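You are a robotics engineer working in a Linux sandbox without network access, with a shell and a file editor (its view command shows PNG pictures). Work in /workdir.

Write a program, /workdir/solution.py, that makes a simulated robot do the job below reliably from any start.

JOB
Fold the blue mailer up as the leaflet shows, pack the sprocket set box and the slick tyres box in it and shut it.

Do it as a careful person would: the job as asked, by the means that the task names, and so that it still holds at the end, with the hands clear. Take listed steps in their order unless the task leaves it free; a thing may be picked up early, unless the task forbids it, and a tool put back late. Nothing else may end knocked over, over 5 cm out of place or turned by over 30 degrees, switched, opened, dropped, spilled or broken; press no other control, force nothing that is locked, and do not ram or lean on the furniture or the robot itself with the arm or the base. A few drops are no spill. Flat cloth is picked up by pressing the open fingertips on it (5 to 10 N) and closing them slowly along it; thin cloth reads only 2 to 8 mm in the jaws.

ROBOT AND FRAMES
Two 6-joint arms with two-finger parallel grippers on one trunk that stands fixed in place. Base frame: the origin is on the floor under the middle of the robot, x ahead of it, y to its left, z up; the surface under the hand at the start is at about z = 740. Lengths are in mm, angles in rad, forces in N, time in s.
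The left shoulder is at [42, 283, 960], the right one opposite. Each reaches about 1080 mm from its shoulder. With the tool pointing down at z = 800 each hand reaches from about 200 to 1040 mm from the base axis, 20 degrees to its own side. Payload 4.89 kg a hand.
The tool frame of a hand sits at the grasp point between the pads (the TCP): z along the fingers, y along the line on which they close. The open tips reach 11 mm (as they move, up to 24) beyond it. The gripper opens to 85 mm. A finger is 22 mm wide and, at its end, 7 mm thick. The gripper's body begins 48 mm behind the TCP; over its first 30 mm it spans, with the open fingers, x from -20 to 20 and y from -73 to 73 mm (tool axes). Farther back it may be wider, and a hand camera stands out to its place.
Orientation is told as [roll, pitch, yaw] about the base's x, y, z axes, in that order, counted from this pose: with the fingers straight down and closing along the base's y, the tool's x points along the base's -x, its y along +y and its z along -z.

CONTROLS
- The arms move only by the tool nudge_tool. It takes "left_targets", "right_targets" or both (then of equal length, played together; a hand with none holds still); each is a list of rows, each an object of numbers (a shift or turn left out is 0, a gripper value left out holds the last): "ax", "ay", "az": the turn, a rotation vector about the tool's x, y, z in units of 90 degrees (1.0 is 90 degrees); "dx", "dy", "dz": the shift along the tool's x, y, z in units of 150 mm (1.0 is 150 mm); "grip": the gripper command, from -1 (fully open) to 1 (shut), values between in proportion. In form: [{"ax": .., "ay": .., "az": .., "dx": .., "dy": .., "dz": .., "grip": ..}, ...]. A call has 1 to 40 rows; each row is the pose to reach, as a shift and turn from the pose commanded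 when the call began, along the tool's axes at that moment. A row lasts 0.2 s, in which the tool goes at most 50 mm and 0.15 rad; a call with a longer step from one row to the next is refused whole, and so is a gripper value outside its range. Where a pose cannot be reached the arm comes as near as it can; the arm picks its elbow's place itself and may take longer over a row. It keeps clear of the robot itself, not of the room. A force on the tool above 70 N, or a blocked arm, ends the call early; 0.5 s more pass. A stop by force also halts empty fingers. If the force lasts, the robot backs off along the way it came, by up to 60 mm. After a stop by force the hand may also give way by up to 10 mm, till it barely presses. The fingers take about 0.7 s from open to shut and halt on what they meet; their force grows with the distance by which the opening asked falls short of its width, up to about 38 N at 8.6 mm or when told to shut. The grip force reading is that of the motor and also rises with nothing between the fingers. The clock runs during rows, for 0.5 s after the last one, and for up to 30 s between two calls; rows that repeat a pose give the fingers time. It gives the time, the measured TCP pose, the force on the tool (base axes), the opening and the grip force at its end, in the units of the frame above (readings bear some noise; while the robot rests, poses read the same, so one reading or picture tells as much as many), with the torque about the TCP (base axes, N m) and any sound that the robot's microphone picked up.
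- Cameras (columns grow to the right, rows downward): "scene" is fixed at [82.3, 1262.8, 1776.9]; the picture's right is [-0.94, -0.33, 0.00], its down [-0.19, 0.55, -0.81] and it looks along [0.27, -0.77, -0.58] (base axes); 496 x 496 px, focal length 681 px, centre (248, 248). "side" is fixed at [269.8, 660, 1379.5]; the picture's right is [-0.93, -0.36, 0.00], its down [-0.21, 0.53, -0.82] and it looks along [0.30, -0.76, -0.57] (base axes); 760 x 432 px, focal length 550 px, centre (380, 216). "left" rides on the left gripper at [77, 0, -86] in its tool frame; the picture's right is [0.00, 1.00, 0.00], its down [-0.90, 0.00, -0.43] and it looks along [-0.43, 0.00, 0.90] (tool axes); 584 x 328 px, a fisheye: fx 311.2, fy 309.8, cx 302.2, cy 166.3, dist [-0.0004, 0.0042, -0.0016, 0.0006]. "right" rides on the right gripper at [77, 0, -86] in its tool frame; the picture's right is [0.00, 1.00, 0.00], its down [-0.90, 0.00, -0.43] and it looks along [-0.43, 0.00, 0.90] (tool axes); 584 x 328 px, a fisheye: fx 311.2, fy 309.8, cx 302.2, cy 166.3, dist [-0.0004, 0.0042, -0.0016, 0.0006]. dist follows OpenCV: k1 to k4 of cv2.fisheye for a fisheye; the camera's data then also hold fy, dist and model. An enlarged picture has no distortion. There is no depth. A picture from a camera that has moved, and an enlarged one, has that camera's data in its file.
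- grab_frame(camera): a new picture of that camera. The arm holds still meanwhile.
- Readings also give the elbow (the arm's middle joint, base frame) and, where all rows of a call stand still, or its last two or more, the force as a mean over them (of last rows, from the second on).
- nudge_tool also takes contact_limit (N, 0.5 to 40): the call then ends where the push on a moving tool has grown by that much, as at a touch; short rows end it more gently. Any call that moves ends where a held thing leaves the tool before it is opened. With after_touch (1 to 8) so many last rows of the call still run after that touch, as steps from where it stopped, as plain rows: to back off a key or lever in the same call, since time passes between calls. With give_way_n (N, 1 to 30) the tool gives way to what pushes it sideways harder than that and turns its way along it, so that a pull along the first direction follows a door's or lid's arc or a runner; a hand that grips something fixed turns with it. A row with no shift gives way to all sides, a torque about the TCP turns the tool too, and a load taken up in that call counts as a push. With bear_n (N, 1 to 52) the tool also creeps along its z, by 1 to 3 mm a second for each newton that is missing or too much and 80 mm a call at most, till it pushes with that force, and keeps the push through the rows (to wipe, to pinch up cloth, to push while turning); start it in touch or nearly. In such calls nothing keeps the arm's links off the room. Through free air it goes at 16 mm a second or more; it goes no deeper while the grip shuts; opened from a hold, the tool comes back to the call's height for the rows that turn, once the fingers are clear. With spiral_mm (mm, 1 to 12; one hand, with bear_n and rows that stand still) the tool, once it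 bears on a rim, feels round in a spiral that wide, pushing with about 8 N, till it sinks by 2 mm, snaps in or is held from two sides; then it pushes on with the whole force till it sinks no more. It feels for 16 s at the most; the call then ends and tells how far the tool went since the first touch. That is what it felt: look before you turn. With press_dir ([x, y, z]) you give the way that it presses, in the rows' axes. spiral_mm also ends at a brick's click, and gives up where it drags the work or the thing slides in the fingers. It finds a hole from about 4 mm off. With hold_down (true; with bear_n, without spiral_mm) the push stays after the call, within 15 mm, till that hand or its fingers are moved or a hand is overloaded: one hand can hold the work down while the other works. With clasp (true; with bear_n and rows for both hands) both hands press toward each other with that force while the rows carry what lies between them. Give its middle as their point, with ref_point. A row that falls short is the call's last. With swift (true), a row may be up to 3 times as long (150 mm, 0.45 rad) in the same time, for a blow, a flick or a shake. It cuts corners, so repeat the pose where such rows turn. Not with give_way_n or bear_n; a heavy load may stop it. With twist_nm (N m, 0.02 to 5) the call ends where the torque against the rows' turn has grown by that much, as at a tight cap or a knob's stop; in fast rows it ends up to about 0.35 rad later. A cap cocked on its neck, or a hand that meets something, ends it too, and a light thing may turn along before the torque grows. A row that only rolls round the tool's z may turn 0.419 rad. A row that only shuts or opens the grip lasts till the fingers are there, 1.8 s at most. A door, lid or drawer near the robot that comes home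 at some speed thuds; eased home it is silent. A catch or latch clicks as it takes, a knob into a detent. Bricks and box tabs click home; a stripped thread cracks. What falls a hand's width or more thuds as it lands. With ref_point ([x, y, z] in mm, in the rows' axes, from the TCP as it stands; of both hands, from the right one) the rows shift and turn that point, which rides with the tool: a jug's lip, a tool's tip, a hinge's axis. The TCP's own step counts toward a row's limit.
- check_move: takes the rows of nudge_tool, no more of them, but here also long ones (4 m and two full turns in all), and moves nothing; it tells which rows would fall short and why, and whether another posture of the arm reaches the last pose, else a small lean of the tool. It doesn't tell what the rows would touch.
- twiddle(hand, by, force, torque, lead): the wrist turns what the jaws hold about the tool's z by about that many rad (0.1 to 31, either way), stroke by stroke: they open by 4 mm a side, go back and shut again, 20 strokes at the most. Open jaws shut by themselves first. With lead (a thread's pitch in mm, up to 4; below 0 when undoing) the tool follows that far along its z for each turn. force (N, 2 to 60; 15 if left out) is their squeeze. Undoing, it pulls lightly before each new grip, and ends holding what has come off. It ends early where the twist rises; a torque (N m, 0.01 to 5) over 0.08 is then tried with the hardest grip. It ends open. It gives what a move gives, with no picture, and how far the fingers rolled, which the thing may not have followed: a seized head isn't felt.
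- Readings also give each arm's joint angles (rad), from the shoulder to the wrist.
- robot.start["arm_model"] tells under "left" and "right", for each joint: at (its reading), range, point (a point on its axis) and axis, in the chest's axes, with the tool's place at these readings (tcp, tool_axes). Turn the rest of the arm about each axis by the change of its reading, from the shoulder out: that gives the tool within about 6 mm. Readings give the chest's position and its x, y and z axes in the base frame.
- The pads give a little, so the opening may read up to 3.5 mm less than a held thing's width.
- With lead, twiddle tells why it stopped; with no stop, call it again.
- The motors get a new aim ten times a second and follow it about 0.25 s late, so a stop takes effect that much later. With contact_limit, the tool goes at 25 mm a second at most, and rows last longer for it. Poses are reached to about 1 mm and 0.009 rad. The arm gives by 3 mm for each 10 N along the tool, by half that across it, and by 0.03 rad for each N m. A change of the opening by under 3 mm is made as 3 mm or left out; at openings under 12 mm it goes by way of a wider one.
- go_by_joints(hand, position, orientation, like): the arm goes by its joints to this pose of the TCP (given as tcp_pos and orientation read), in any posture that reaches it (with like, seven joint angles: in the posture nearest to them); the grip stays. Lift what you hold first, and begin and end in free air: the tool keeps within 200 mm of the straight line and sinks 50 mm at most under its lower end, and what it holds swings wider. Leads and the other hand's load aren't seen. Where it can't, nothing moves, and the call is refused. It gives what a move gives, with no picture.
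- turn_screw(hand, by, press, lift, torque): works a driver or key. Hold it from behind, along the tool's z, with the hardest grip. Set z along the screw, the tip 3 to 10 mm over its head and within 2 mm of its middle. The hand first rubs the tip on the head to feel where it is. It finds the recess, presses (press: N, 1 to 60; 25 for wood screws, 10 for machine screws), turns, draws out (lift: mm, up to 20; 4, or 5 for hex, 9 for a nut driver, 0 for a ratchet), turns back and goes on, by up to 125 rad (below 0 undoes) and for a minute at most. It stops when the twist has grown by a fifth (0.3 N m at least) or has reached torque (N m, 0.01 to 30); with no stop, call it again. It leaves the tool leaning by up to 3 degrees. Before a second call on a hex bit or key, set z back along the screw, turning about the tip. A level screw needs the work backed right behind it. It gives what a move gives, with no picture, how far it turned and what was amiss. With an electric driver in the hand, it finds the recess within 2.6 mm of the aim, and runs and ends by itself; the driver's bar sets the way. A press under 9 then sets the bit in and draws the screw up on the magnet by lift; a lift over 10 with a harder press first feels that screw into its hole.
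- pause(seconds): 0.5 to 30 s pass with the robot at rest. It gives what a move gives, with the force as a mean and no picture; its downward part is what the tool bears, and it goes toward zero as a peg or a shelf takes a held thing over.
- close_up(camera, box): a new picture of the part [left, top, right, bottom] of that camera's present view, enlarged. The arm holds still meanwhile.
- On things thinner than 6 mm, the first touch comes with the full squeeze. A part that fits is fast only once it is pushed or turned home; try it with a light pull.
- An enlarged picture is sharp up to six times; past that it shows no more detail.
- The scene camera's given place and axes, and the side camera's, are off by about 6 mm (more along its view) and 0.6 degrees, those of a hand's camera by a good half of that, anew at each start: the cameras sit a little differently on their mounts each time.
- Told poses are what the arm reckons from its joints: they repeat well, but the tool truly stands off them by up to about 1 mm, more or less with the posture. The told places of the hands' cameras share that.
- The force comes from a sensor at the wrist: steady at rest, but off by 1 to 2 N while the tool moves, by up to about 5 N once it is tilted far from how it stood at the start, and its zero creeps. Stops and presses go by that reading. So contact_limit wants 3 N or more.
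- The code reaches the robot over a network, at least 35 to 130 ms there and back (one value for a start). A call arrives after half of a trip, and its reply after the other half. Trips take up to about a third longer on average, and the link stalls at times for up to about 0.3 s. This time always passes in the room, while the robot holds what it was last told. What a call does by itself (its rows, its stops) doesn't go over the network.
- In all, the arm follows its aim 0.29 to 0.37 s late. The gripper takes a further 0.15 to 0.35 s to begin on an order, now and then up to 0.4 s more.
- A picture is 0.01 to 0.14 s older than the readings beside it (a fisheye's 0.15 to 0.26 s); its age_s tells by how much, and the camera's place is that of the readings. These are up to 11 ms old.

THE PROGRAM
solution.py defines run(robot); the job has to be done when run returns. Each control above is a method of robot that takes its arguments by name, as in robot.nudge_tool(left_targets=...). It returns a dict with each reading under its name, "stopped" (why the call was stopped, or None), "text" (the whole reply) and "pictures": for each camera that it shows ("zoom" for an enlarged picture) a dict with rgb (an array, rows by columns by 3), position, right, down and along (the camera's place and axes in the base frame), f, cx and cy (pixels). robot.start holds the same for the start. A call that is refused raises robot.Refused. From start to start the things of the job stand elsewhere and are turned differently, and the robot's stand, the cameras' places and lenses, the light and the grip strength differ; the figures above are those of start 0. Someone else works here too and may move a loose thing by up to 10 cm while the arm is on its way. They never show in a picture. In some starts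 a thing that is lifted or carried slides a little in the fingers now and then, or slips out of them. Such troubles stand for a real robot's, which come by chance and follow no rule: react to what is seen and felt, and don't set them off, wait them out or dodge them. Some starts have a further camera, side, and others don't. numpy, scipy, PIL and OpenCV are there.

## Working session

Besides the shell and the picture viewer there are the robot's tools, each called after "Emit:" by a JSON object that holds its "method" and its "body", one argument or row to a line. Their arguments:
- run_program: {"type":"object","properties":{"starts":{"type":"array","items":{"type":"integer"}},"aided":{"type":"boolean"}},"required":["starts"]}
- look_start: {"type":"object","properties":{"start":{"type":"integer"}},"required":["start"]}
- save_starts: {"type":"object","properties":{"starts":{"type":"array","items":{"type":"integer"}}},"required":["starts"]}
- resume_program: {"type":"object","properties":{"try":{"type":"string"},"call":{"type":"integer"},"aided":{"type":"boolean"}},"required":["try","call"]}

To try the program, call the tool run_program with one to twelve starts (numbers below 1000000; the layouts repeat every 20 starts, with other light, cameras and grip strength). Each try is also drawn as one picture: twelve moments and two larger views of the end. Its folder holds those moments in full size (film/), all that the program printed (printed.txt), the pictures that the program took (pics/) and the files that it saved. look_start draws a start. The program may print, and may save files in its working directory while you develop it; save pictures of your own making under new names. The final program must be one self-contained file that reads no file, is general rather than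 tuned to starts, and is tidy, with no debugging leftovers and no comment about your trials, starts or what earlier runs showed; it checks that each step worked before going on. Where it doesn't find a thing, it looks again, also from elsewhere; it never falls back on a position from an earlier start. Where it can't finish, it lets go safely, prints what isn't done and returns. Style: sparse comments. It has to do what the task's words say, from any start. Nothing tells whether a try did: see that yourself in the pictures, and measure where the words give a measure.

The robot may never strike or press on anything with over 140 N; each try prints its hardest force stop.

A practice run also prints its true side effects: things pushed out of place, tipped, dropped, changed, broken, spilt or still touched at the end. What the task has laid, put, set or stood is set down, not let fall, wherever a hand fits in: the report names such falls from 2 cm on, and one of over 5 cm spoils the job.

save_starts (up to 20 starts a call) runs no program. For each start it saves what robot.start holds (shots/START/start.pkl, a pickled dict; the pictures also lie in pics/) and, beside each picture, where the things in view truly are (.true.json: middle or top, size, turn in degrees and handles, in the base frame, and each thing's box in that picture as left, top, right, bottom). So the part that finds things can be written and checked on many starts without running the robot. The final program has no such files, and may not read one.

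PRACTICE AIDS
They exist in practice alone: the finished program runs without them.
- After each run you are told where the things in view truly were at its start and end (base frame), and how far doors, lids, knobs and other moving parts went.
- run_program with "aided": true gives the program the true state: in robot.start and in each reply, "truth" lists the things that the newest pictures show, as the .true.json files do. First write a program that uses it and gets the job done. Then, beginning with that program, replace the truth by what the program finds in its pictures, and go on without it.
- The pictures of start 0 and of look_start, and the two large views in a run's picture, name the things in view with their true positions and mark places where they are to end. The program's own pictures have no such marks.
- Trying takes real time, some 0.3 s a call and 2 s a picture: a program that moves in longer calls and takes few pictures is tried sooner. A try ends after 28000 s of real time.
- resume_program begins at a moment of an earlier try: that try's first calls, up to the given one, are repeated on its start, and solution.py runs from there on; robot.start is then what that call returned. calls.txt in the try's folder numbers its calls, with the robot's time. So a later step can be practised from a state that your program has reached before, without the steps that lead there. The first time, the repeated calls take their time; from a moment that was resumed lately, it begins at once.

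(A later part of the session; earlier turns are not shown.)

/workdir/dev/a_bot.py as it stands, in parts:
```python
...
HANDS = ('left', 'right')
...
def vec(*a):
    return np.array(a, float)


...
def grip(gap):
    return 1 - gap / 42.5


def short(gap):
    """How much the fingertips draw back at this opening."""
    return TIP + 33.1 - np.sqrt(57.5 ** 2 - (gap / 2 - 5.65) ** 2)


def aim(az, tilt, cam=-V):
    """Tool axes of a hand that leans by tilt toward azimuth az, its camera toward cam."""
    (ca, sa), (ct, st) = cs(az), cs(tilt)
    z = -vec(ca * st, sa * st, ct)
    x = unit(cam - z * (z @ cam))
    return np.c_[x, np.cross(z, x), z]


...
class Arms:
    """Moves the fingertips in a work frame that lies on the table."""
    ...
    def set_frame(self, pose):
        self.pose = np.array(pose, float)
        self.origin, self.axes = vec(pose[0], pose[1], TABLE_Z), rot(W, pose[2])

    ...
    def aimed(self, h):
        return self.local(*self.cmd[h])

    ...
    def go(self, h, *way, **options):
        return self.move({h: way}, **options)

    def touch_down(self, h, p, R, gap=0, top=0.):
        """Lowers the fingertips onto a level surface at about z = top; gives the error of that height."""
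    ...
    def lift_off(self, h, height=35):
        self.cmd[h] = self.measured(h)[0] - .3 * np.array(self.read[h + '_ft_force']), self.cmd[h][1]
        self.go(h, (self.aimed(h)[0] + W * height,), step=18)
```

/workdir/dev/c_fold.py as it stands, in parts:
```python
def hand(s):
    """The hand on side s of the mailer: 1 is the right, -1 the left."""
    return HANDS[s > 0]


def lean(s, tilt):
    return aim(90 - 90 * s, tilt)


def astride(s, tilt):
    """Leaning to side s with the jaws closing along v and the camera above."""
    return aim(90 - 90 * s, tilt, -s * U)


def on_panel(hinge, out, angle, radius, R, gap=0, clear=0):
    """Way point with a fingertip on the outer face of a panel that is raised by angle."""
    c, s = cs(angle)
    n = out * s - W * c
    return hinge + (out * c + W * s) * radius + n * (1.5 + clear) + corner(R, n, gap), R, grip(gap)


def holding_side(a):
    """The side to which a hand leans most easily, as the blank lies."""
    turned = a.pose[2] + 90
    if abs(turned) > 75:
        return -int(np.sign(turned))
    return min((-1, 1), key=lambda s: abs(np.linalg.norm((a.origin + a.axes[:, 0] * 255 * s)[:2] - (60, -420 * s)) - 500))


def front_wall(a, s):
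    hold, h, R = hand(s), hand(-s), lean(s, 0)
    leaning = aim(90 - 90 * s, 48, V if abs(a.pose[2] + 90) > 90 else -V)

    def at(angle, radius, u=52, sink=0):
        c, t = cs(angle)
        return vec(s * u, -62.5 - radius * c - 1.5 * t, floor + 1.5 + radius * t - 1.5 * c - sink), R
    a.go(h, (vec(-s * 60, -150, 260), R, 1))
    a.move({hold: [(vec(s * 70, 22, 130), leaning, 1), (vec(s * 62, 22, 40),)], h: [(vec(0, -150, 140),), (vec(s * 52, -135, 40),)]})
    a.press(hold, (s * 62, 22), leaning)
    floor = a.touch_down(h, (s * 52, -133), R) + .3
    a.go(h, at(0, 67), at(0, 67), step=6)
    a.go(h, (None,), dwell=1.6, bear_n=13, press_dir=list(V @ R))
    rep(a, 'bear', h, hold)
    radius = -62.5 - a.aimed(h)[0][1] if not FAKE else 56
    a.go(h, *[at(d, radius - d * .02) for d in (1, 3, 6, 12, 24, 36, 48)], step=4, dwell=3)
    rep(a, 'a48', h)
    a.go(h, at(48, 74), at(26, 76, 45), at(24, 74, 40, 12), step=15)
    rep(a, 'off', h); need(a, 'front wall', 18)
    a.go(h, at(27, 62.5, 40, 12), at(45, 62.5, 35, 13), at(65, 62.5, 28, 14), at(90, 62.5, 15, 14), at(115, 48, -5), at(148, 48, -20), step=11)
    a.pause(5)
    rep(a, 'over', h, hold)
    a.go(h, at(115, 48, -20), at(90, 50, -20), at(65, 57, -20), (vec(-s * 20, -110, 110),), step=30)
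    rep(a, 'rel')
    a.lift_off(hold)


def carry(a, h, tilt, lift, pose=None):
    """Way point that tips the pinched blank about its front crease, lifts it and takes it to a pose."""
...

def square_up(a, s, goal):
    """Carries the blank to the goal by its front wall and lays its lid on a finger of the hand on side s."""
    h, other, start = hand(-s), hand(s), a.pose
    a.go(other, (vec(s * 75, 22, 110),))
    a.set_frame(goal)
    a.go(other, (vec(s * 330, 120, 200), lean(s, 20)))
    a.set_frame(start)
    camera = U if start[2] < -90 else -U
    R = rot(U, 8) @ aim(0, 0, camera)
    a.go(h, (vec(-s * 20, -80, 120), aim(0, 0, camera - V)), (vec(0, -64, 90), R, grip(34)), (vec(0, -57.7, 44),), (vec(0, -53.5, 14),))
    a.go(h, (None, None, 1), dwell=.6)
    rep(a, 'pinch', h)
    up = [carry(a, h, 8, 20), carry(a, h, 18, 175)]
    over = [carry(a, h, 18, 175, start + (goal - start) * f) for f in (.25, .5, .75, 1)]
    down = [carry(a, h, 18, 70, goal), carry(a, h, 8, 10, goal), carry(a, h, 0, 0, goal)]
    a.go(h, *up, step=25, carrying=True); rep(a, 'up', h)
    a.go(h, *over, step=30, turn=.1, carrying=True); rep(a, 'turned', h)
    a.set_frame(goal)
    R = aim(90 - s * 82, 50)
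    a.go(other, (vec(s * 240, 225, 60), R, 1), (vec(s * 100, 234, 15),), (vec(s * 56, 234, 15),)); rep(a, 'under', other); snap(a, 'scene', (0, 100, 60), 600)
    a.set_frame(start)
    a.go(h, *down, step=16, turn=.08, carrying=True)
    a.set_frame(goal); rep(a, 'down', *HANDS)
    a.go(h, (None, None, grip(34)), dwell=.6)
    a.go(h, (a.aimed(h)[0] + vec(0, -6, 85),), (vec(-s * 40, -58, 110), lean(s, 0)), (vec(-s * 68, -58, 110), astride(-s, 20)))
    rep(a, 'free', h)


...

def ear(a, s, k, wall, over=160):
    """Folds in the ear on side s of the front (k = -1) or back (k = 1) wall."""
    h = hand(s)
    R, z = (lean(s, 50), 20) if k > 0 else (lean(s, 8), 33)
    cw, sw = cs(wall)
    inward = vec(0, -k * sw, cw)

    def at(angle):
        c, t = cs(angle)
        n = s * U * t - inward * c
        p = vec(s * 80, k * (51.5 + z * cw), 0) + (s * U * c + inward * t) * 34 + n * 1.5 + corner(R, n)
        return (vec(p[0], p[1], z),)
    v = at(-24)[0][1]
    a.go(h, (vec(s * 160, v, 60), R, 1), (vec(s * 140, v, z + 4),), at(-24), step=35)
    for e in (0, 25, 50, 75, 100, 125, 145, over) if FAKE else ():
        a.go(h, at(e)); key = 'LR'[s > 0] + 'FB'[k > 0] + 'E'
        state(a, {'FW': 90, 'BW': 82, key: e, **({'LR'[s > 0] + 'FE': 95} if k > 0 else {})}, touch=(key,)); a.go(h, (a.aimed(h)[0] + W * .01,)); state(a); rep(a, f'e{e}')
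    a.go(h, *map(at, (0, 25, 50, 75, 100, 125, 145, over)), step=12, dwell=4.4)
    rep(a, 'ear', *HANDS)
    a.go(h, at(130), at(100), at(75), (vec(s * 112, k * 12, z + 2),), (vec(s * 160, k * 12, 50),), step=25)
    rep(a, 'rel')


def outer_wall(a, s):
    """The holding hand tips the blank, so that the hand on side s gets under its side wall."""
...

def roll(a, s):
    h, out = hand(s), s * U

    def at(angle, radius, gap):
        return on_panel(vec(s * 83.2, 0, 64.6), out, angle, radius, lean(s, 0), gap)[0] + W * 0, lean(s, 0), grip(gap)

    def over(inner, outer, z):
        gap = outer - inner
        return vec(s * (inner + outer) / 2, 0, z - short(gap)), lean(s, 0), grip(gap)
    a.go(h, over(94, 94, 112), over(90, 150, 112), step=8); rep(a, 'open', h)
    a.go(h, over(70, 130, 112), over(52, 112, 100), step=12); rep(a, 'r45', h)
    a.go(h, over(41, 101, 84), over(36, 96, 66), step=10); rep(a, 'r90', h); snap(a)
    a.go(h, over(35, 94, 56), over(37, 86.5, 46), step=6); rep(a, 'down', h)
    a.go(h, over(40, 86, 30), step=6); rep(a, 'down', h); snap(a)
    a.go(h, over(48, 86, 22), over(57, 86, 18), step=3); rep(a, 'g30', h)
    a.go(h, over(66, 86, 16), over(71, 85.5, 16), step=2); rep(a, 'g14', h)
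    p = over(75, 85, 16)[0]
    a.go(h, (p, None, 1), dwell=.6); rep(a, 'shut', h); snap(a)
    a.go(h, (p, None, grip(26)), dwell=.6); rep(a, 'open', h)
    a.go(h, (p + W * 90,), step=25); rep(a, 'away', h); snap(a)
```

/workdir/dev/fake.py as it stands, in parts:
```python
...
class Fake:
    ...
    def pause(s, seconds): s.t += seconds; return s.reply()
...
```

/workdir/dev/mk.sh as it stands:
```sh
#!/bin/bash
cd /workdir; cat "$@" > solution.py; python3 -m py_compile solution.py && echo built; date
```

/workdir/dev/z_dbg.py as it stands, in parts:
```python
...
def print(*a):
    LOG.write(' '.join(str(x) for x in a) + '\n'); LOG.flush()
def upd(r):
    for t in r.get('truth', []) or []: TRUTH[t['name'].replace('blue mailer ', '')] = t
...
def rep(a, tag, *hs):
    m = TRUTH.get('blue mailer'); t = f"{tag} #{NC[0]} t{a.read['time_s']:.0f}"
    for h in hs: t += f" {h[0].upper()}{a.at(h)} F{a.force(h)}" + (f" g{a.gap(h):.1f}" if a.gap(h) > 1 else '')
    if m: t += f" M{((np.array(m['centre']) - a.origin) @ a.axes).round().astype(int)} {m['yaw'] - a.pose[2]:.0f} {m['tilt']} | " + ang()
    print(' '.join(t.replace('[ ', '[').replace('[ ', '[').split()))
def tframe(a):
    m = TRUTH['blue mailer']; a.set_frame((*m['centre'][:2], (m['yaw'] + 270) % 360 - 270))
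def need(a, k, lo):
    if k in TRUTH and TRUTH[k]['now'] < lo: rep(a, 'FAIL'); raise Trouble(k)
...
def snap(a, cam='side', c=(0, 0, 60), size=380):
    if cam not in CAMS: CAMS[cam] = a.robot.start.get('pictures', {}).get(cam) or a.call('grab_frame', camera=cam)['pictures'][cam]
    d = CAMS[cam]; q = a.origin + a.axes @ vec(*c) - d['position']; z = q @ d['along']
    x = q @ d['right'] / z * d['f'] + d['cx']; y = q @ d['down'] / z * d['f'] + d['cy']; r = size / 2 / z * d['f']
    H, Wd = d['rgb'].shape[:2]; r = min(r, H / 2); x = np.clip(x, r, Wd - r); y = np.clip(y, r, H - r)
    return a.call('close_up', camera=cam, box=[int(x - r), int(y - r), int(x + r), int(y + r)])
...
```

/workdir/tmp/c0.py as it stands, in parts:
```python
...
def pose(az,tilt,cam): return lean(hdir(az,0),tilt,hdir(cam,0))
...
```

View /workdir/tmp/sheet.png

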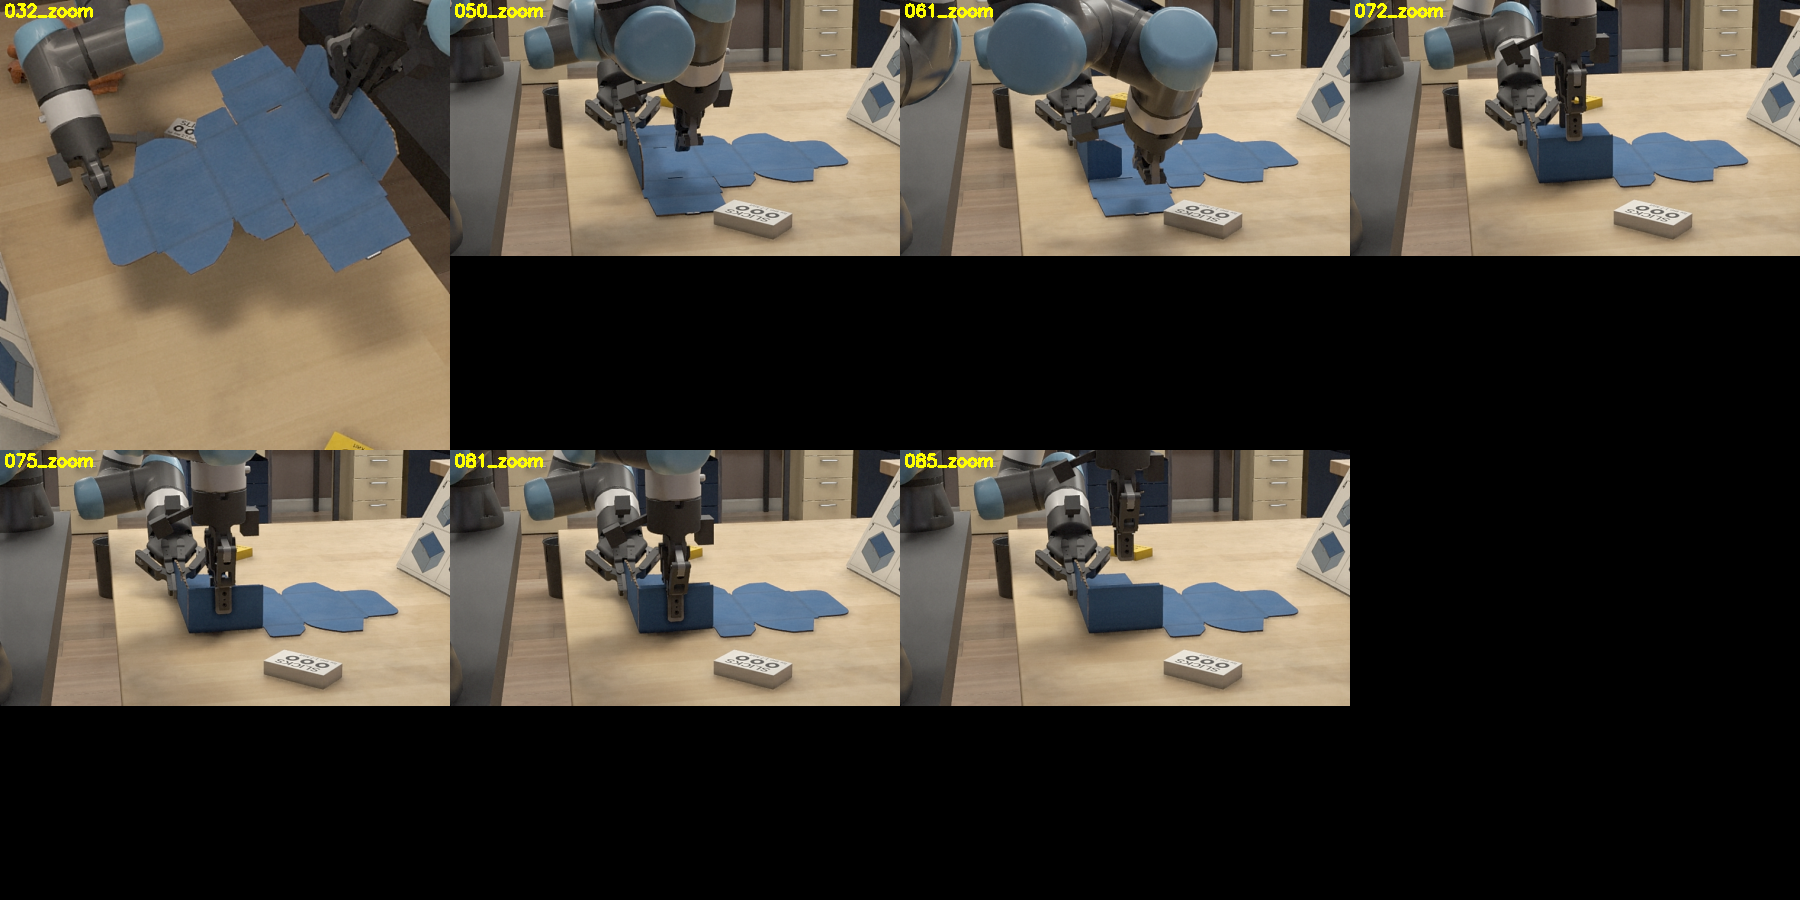

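```bash
cd /workdir
python3 - <<'E'
s=open('dev/c_fold.py').read()
i=s.index('def square_up'); j=s.index('def ear(')
s=s[:i]+'''def park(a, s):
    a.go(hand(s), (vec(s * 300, 60, 200), lean(s, 15)))


def pinch_front(a, s, u, R):
    """Closes the jaws, which stand astride the front wall, with one fingertip on the base."""
    h = hand(s)
    a.touch_down(h, (s * u, -52), R, 24, 3)
    a.go(h, (a.aimed(h)[0] + vec(0, .5, .5), None, 1), dwell=1)
    rep(a, 'pinch', h)


def bear_down(a, h):
    a.go(h, (a.aimed(h)[0] - W * 4,))


def take_front(a, s):
    h, R = hand(s), astride(s, 25)
    a.go(h, (vec(s * 60, -58, 110), R, grip(34)), (vec(s * 22, -57, 85),), (vec(s * 22, -56, 40),))
    pinch_front(a, s, 22, R)
    bear_down(a, h)


def leave_front(a, s):
    h = hand(s)
    tip, R = a.aimed(h)
    a.go(h, (tip + W * 3.5,), (None, None, grip(28)), dwell=.6)
    a.go(h, (tip + vec(0, -4, 10),), (tip + vec(0, -4, 85),), (vec(s * 190, -60, 110), lean(s, 20)))


def square_up(a, s, goal):
    """Carries the blank to the goal by its front wall and lays its lid on a finger of the hand on side s."""
    h, other, start = hand(-s), hand(s), a.pose
    a.set_frame(goal)
    park(a, s)
    a.set_frame(start)
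    R = astride(-s, 0)
    a.go(h, (vec(0, -58, 125), aim(0, 0, s * U - V)), (vec(0, -58, 85), R, grip(34)), (vec(0, -56, 40),))
    pinch_front(a, -s, 0, R)
    up = [carry(a, h, 12, 20), carry(a, h, 26, 160)]
    over = [carry(a, h, 26, 160, start + (goal - start) * f) for f in (.25, .5, .75, 1)]
    down = [carry(a, h, 26, 70, goal), carry(a, h, 12, 10, goal), carry(a, h, 0, -4, goal)]
    a.go(h, *up, step=25, carrying=True); rep(a, 'up', h)
    a.go(h, *over, step=30, turn=.1, carrying=True); rep(a, 'turned', h)
    a.set_frame(goal)
    R = aim(90 - s * 82, 50)
    a.go(other, (vec(s * 240, 225, 60), R, 1), (vec(s * 100, 236, 15),), (vec(s * 54, 236, 15),)); rep(a, 'under', other)
    a.set_frame(start)
    a.go(h, *down, step=16, turn=.08, carrying=True)
    a.set_frame(goal); rep(a, 'down', *HANDS)


def back_wall(a, s):
    h, hold = hand(s), hand(-s)

    def at(angle, radius, u, az, tilt, clear=0):
        return on_panel(vec(s * u, 51.5, 1.5), V, angle, radius, aim(90 - s * (90 - az), tilt), clear=clear)
    a.go(h, at(25, 180, 52, 4, 55, 8), step=18); rep(a, 'a25', *HANDS)
    a.go(h, at(40, 175, 55, 10, 62, 6), at(52, 165, 60, 22, 68, 2), step=22)
    rep(a, 'a52', *HANDS); need(a, 'back wall', 20)
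    a.go(h, at(57, 130, 66, 25, 68), at(64, 100, 66, 28, 66), at(76, 85, 64, 30, 60), at(90, 76, 62, 28, 54), step=22, dwell=2)
    rep(a, 'a90', *HANDS)
    a.go(h, at(76, 85, 64, 30, 60), at(64, 100, 66, 28, 66), at(52, 120, 66, 26, 68), step=25)
    rep(a, 'back', *HANDS)
    a.go(hold, (a.aimed(hold)[0] + W * 5,), (None, None, grip(24)), dwell=.6)
    a.go(hold, (vec(-s * 25, -53, 18), astride(-s, 28)), (vec(-s * 68, -53, 22), astride(-s, 57)))
    rep(a, 'swung', hold)
    pinch_front(a, -s, 68, astride(-s, 57))
    bear_down(a, hold)
    a.go(h, at(64, 100, 66, 28, 66), at(76, 85, 64, 30, 60), at(90, 76, 62, 28, 54), step=22)
    rep(a, 'a90', *HANDS)
    a.go(h, at(108, 66, 58, 20, 46), at(125, 58, 55, 8, 40), at(147, 54, 52, 0, 36), step=14)
    a.pause(6)
    rep(a, 'a144', *HANDS); snap(a)
    a.go(h, at(125, 58, 55, 8, 40), at(105, 66, 58, 20, 46), at(86, 76, 64, 28, 54), at(68, 80, 70, 30, 62),
         (vec(s * 150, 105, 90), aim(90 - s * 75, 55)), (vec(s * 210, 60, 110), lean(s, 45)), step=25)
    rep(a, 'rel')


'''+s[j:]
i=s.index('    for e in (0, 25'); j=s.index('    a.go(h, *map(at, (0, 25')
s=s[:i]+s[j:]
s=s.replace("    a.lift_off(hold)\n","    a.lift_off(hold, 110)\n    a.go(h, (vec(-s * 130, -110, 170),))\n")
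i=s.index('def roll(')
s=s[:i]+'''def roll(a, s):
    h = hand(s)

    def over(inner, outer, z):
        gap = outer - inner
        return vec(s * (inner + outer) / 2, 0, z - short(gap)), lean(s, 0), grip(gap)
    a.go(h, over(94, 94, 112), over(90, 150, 112), step=8)
    a.go(h, over(70, 130, 112), over(52, 112, 100), over(41, 101, 84), over(36, 96, 66), step=12); rep(a, 'r90', h)
    a.go(h, over(35, 94, 56), over(37, 86.5, 46), over(40, 86, 30), step=7); rep(a, 'down', h)
    a.go(h, over(48, 86, 22), over(57, 86, 18), over(66, 86, 16), over(71, 85.5, 16), step=3); rep(a, 'g14', h)
    p = over(75, 85, 16)[0]
    a.go(h, (p, None, 1), dwell=.6); rep(a, 'shut', h)
    a.go(h, (p, None, grip(26)), dwell=.6); rep(a, 'open', h)
    a.go(h, (p + W * 65,), (vec(s * 78, 0, 80), None, 1), step=25); rep(a, 'away', h)
    a.touch_down(h, (s * 78, 0), lean(s, 0), top=66); rep(a, 'top', h)
    a.go(h, (None,), dwell=1, bear_n=12); rep(a, 'seat', h)
    a.go(h, (a.at(h) + W * 30,)); rep(a, 'off', h); snap(a)
'''
open('dev/c_fold.py','w').write(s)
E
cat > dev/e5.py <<'E'
def run(robot):
    a = Arms(robot); upd(robot.start); tframe(a)
    try:
        front_wall(a, holding_side(a)); tframe(a)
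        s = -1 if a.pose[2] > -90 else 1
        square_up(a, s, vec(a.pose[0] - (25 if a.pose[0] > 450 else 0), -s * 40, -90))
        back_wall(a, s)
        ear(a, s, -1, 90); ear(a, s, 1, 83); snap(a)
        leave_front(a, -s); take_front(a, s)
        ear(a, -s, -1, 90); ear(a, -s, 1, 83); snap(a)
        outer_wall(a, -s); roll(a, -s); park(a, -s)
        leave_front(a, s); take_front(a, -s)
        outer_wall(a, s); roll(a, s); park(a, s)
        leave_front(a, -s); rep(a, 'end')
    except Trouble as e: print('Trouble', e)
E
dev/mk.sh dev/a_bot.py dev/z_dbg.py dev/c_fold.py dev/e5.py; time python3 dev/fake.py 12 17 13 2 14 15 | sed -E 's/[lr]E[0-9]+\([a-z+-]+\/(slick|sproc)\)//g; s/[a-z0-9]+: +;//g'
```

```text
built
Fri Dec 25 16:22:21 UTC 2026
== 12 t235 under: lE9(plug/leaf); swung: rJ0.23(q3); pinch: rJ0.23(q3); a90: rJ0.24(q3); ear: lJ0.22(q3);  pinch: rJ0.19(q3) lJ0.15(q3); ear: LR2(cam/drv+); rel: LR16(cam/cou+);  r90: LR24(cam/palm); down: LR22(cam/palm); g14: LR24(cam/palm); away: LR26(cam/cou+); top: LR27(cam/cou+); pinch: lJ0.23(q3); tip: lJ0.24(q3); r90: LR24(palm/cam); down: LR22(palm/cam); g14: LR24(palm/cam); away: LR26(cou-/cam); top: LR27(cou-/cam)
== 17 t238 under: lE9(plug/leaf);   ear: LR2(cam/drv+); rel: LR16(cam/cou+); r90: LR24(cam/palm); down: LR22(cam/palm); g14: LR24(cam/palm); away: LR26(cam/cou+); top: LR27(cam/cou+); r90: LR24(palm/cam); down: LR22(palm/cam); g14: LR24(palm/cam); away: LR26(cou-/cam); top: LR27(cou-/cam)
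== 13 t233 ear: LR2(cam/drv+); rel: LR16(cam/cou+); r90: LR24(cam/palm); down: LR22(cam/palm); g14: LR24(cam/palm); away: LR26(cam/cou+); top: LR27(cam/cou+); r90: LR24(palm/cam); down: LR22(palm/cam); g14: LR24(palm/cam); away: LR26(cou-/cam); top: LR27(cou-/cam)
== 2 t235 under: rE9(plug/leaf); ear: LR2(drv-/cam); rel: LR16(cou-/cam);  r90: LR24(palm/cam); down: LR22(palm/cam); g14: LR24(palm/cam); away: LR26(cou-/cam); top: LR27(cou-/cam); r90: LR24(cam/palm); down: LR22(cam/palm); g14: LR24(cam/palm); away: LR26(cam/cou+); top: LR27(cam/cou+)
== 14 t232   ear: LR2(drv-/cam); rel: LR16(cou-/cam); r90: LR24(palm/cam); down: LR22(palm/cam); g14: LR24(palm/cam); away: LR26(cou-/cam); top: LR27(cou-/cam);  r90: LR24(cam/palm); down: LR22(cam/palm); g14: LR24(cam/palm); away: LR26(cam/cou+); top: LR27(cam/cou+)
== 15 t239 under: rE9(plug/leaf); ear: LR2(drv-/cam); rel: LR16(cou-/cam); r90: LR24(palm/cam); down: LR22(palm/cam); g14: LR24(palm/cam); away: LR26(cou-/cam); top: LR27(cou-/cam); r90: LR24(cam/palm); down: LR22(cam/palm); g14: LR24(cam/palm); away: LR26(cam/cou+); top: LR27(cam/cou+)
real	0m19.015s
user	0m36.265s
sys	0m0.122s
```

```bash
cd /workdir && ls -la . dev && cat dev/a_bot.py
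```

```text
.:
total 60
drwxr-xr-x  9 agent agent  4096 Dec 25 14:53 .
drwxr-xr-x 22 root  root   4096 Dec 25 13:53 ..
drwxr-xr-x  2 agent agent  4096 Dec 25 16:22 __pycache__
drwxr-xr-x  2 agent agent  4096 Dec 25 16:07 dev
drwxr-xr-x  2 agent agent  4096 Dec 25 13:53 pics
drwxr-xr-x 25 agent agent  4096 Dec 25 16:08 runs
drwxr-xr-x 22 agent agent  4096 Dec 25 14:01 shots
-rw-r--r--  1 agent agent 18512 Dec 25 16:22 solution.py
drwxr-xr-x  3 agent agent  4096 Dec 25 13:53 start0
drwxr-xr-x  2 agent agent  4096 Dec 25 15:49 tmp

dev:
total 96
drwxr-xr-x 2 agent agent 4096 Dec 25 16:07 .
drwxr-xr-x 9 agent agent 4096 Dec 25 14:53 ..
-rw-r--r-- 1 agent agent 6616 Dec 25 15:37 a_bot.py
-rw-r--r-- 1 agent agent 8779 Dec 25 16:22 c_fold.py
-rw-r--r-- 1 agent agent  857 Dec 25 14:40 e1.py
-rw-r--r-- 1 agent agent 2328 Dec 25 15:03 e2.py
-rw-r--r-- 1 agent agent  282 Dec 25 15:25 e3.py
-rw-r--r-- 1 agent agent  456 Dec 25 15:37 e4.py
-rw-r--r-- 1 agent agent  662 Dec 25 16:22 e5.py
-rw-r--r-- 1 agent agent 5411 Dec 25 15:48 fake.py
-rw-r--r-- 1 agent agent 6047 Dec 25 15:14 geo.py
-rwxr-xr-x 1 agent agent   80 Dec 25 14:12 last.sh
-rw-r--r-- 1 agent agent 5912 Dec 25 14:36 lib0.py
-rw-r--r-- 1 agent agent 3897 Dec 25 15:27 lib1.py
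-rwxr-xr-x 1 agent agent  103 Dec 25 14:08 mk.sh
-rw-r--r-- 1 agent agent 2430 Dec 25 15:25 s1.py
-rw-r--r-- 1 agent agent  876 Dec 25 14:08 sheet.py
-rw-r--r-- 1 agent agent 2455 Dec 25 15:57 z_dbg.py
import re
import numpy as np
import cv2
from scipy.spatial.transform import Rotation

U, V, W = np.eye(3)
HANDS = ('left', 'right')
TABLE_Z = 740.0
TIP = 24.0          # shut fingertips beyond the TCP


class Trouble(Exception):
    pass


def vec(*a):
    return np.array(a, float)


def unit(v):
    return np.asarray(v, float) / np.linalg.norm(v)


def rot(axis, deg):
    return Rotation.from_rotvec(unit(axis) * np.radians(deg)).as_matrix()


def cs(deg):
    return np.cos(np.radians(deg)), np.sin(np.radians(deg))


def grip(gap):
    return 1 - gap / 42.5


def short(gap):
    """How much the fingertips draw back at this opening."""
    return TIP + 33.1 - np.sqrt(57.5 ** 2 - (gap / 2 - 5.65) ** 2)


def aim(az, tilt, cam=-V):
    """Tool axes of a hand that leans by tilt toward azimuth az, its camera toward cam."""
    (ca, sa), (ct, st) = cs(az), cs(tilt)
    z = -vec(ca * st, sa * st, ct)
    x = unit(cam - z * (z @ cam))
    return np.c_[x, np.cross(z, x), z]


def corner(R, n, gap=0):
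    """From the fingertip corner that meets a face with normal n to the tip point."""
    side = np.clip(n @ R / .15, -1, 1)
    return R @ vec(11 * side[0], (7.3 + gap / 2) * side[1], short(gap))


class Arms:
    """Moves the fingertips in a work frame that lies on the table."""

    def __init__(self, robot):
        self.robot, self.read = robot, robot.start
        self.cmd = {h: self.measured(h) for h in HANDS}
        self.grip = {h: float(np.clip(grip(self.read[h + '_finger_gap']), -1, 1)) for h in HANDS}
        self.set_frame((0, 0, 0))

    def set_frame(self, pose):
        self.pose = np.array(pose, float)
        self.origin, self.axes = vec(pose[0], pose[1], TABLE_Z), rot(W, pose[2])

    def measured(self, h):
        R = Rotation.from_euler('xyz', self.read[h + '_orientation']).as_matrix() @ np.diag([-1., 1., -1.])
        return np.array(self.read[h + '_tcp_pos'], float), R

    def local(self, p, R):
        return (p + R[:, 2] * TIP - self.origin) @ self.axes, self.axes.T @ R

    def at(self, h):
        return self.local(*self.measured(h))[0]

    def aimed(self, h):
        return self.local(*self.cmd[h])

    def force(self, h):
        return np.array(self.read[h + '_ft_force']) @ self.axes

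    def gap(self, h):
        return self.read[h + '_finger_gap']

    def call(self, name, **args):
        self.read = getattr(self.robot, name)(**args)
        return self.read

    def pause(self, seconds):
        self.call('pause', seconds=seconds)

    def rows(self, ways, step, turn):
        """Way points (tip, axes, grip; None keeps the last) cut into rows."""
        now = {h: self.aimed(h) + (self.grip[h],) for h in ways}
        rows = {h: [] for h in ways}
        for k in range(max(map(len, ways.values()))):
            legs, n = {}, 1
            for h, way in ways.items():
                point = way[min(k, len(way) - 1)]
                to = [old if new is None else new for old, new in zip(now[h], tuple(point) + (None, None))]
                spin = Rotation.from_matrix(now[h][1].T @ to[1]).as_rotvec()
                n = max(n, np.linalg.norm(to[0] - now[h][0]) / step, np.linalg.norm(spin) / turn)
                legs[h] = to, spin
            n = int(np.ceil(n - 1e-6))
            for h, (to, spin) in legs.items():
                p, R, g = now[h]
                for f in np.arange(1, n + 1) / n:
                    rows[h].append((p + (to[0] - p) * f, R @ Rotation.from_rotvec(spin * f).as_matrix(), g + (to[2] - g) * f))
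                now[h] = to
        return rows

    def move(self, ways, step=40, turn=.13, dwell=0, carrying=False, **options):
        """Plays the ways of one or both hands; True if it ended at a touch that was asked for."""
        rows = {h: r + r[-1:] * round(dwell / .2) for h, r in self.rows(ways, step, turn).items()}
        while any(rows.values()):
            args, ends = {}, {}
            for h in rows:
                p0, R0 = self.cmd[h]
                args[h + '_targets'] = []
                for tip, R, g in rows[h][:40]:
                    R = self.axes @ R
                    p = self.origin + self.axes @ tip - R[:, 2] * TIP
                    shift, spin = (p - p0) @ R0 / 150, Rotation.from_matrix(R0.T @ R).as_rotvec() / (np.pi / 2)
                    args[h + '_targets'].append(dict(zip(('dx', 'dy', 'dz', 'ax', 'ay', 'az', 'grip'),
                                                         map(float, (*shift, *spin, np.clip(g, -1, 1))))))
                    ends[h] = p, R
            reply = self.call('nudge_tool', **args, **options)
            stop, fell_short = reply['stopped'], 'out of reach' in reply['text']
            row = re.search(r'stopped in row (\d+)', reply['text'])
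            done = int(row.group(1)) if stop and row else 40
            for h in rows:
                self.grip[h] = rows[h][:done][-1][2]
                self.cmd[h] = self.measured(h) if stop or fell_short else ends[h]
                if 'bear_n' in options and not stop:
                    self.cmd[h] = self.measured(h)[0] - .3 * np.array(reply[h + '_ft_force']), ends[h][1]
            if fell_short:
                raise Trouble('a pose is out of reach')
            if stop and 'held thing' in stop and not carrying:
                rest = {h: r[done - 1:] for h, r in rows.items()}
                rows = self.rows(rest, max(step, 45), .14)
                continue
            if stop and 'as much as was asked' in stop:
                return True
            if stop:
                raise Trouble(stop)
            rows = {h: r[40:] for h, r in rows.items()}
        return False

    def go(self, h, *way, **options):
        return self.move({h: way}, **options)

    def touch_down(self, h, p, R, gap=0, top=0.):
        """Lowers the fingertips onto a level surface at about z = top; gives the error of that height."""
        o = corner(R, W, gap)
        tip = vec(p[0], p[1], top + o[2]) + R[:, 2] * short(gap) * vec(1, 1, 0)
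        self.go(h, (tip + W * 9, R, grip(gap)))
        if not self.go(h, (tip - W * 7,), step=4, contact_limit=4):
            raise Trouble('felt nothing under the fingers')
        return self.at(h)[2] - tip[2]

    def press(self, h, p, R, gap=0, newton=36, top=3.):
        error = self.touch_down(h, p, R, gap, top)
        self.go(h, (None,), dwell=.6, bear_n=newton, hold_down=True, press_dir=list(-W @ R))
        return error

    def lift_off(self, h, height=35):
        self.cmd[h] = self.measured(h)[0] - .3 * np.array(self.read[h + '_ft_force']), self.cmd[h][1]
        self.go(h, (self.aimed(h)[0] + W * height,), step=18)
```

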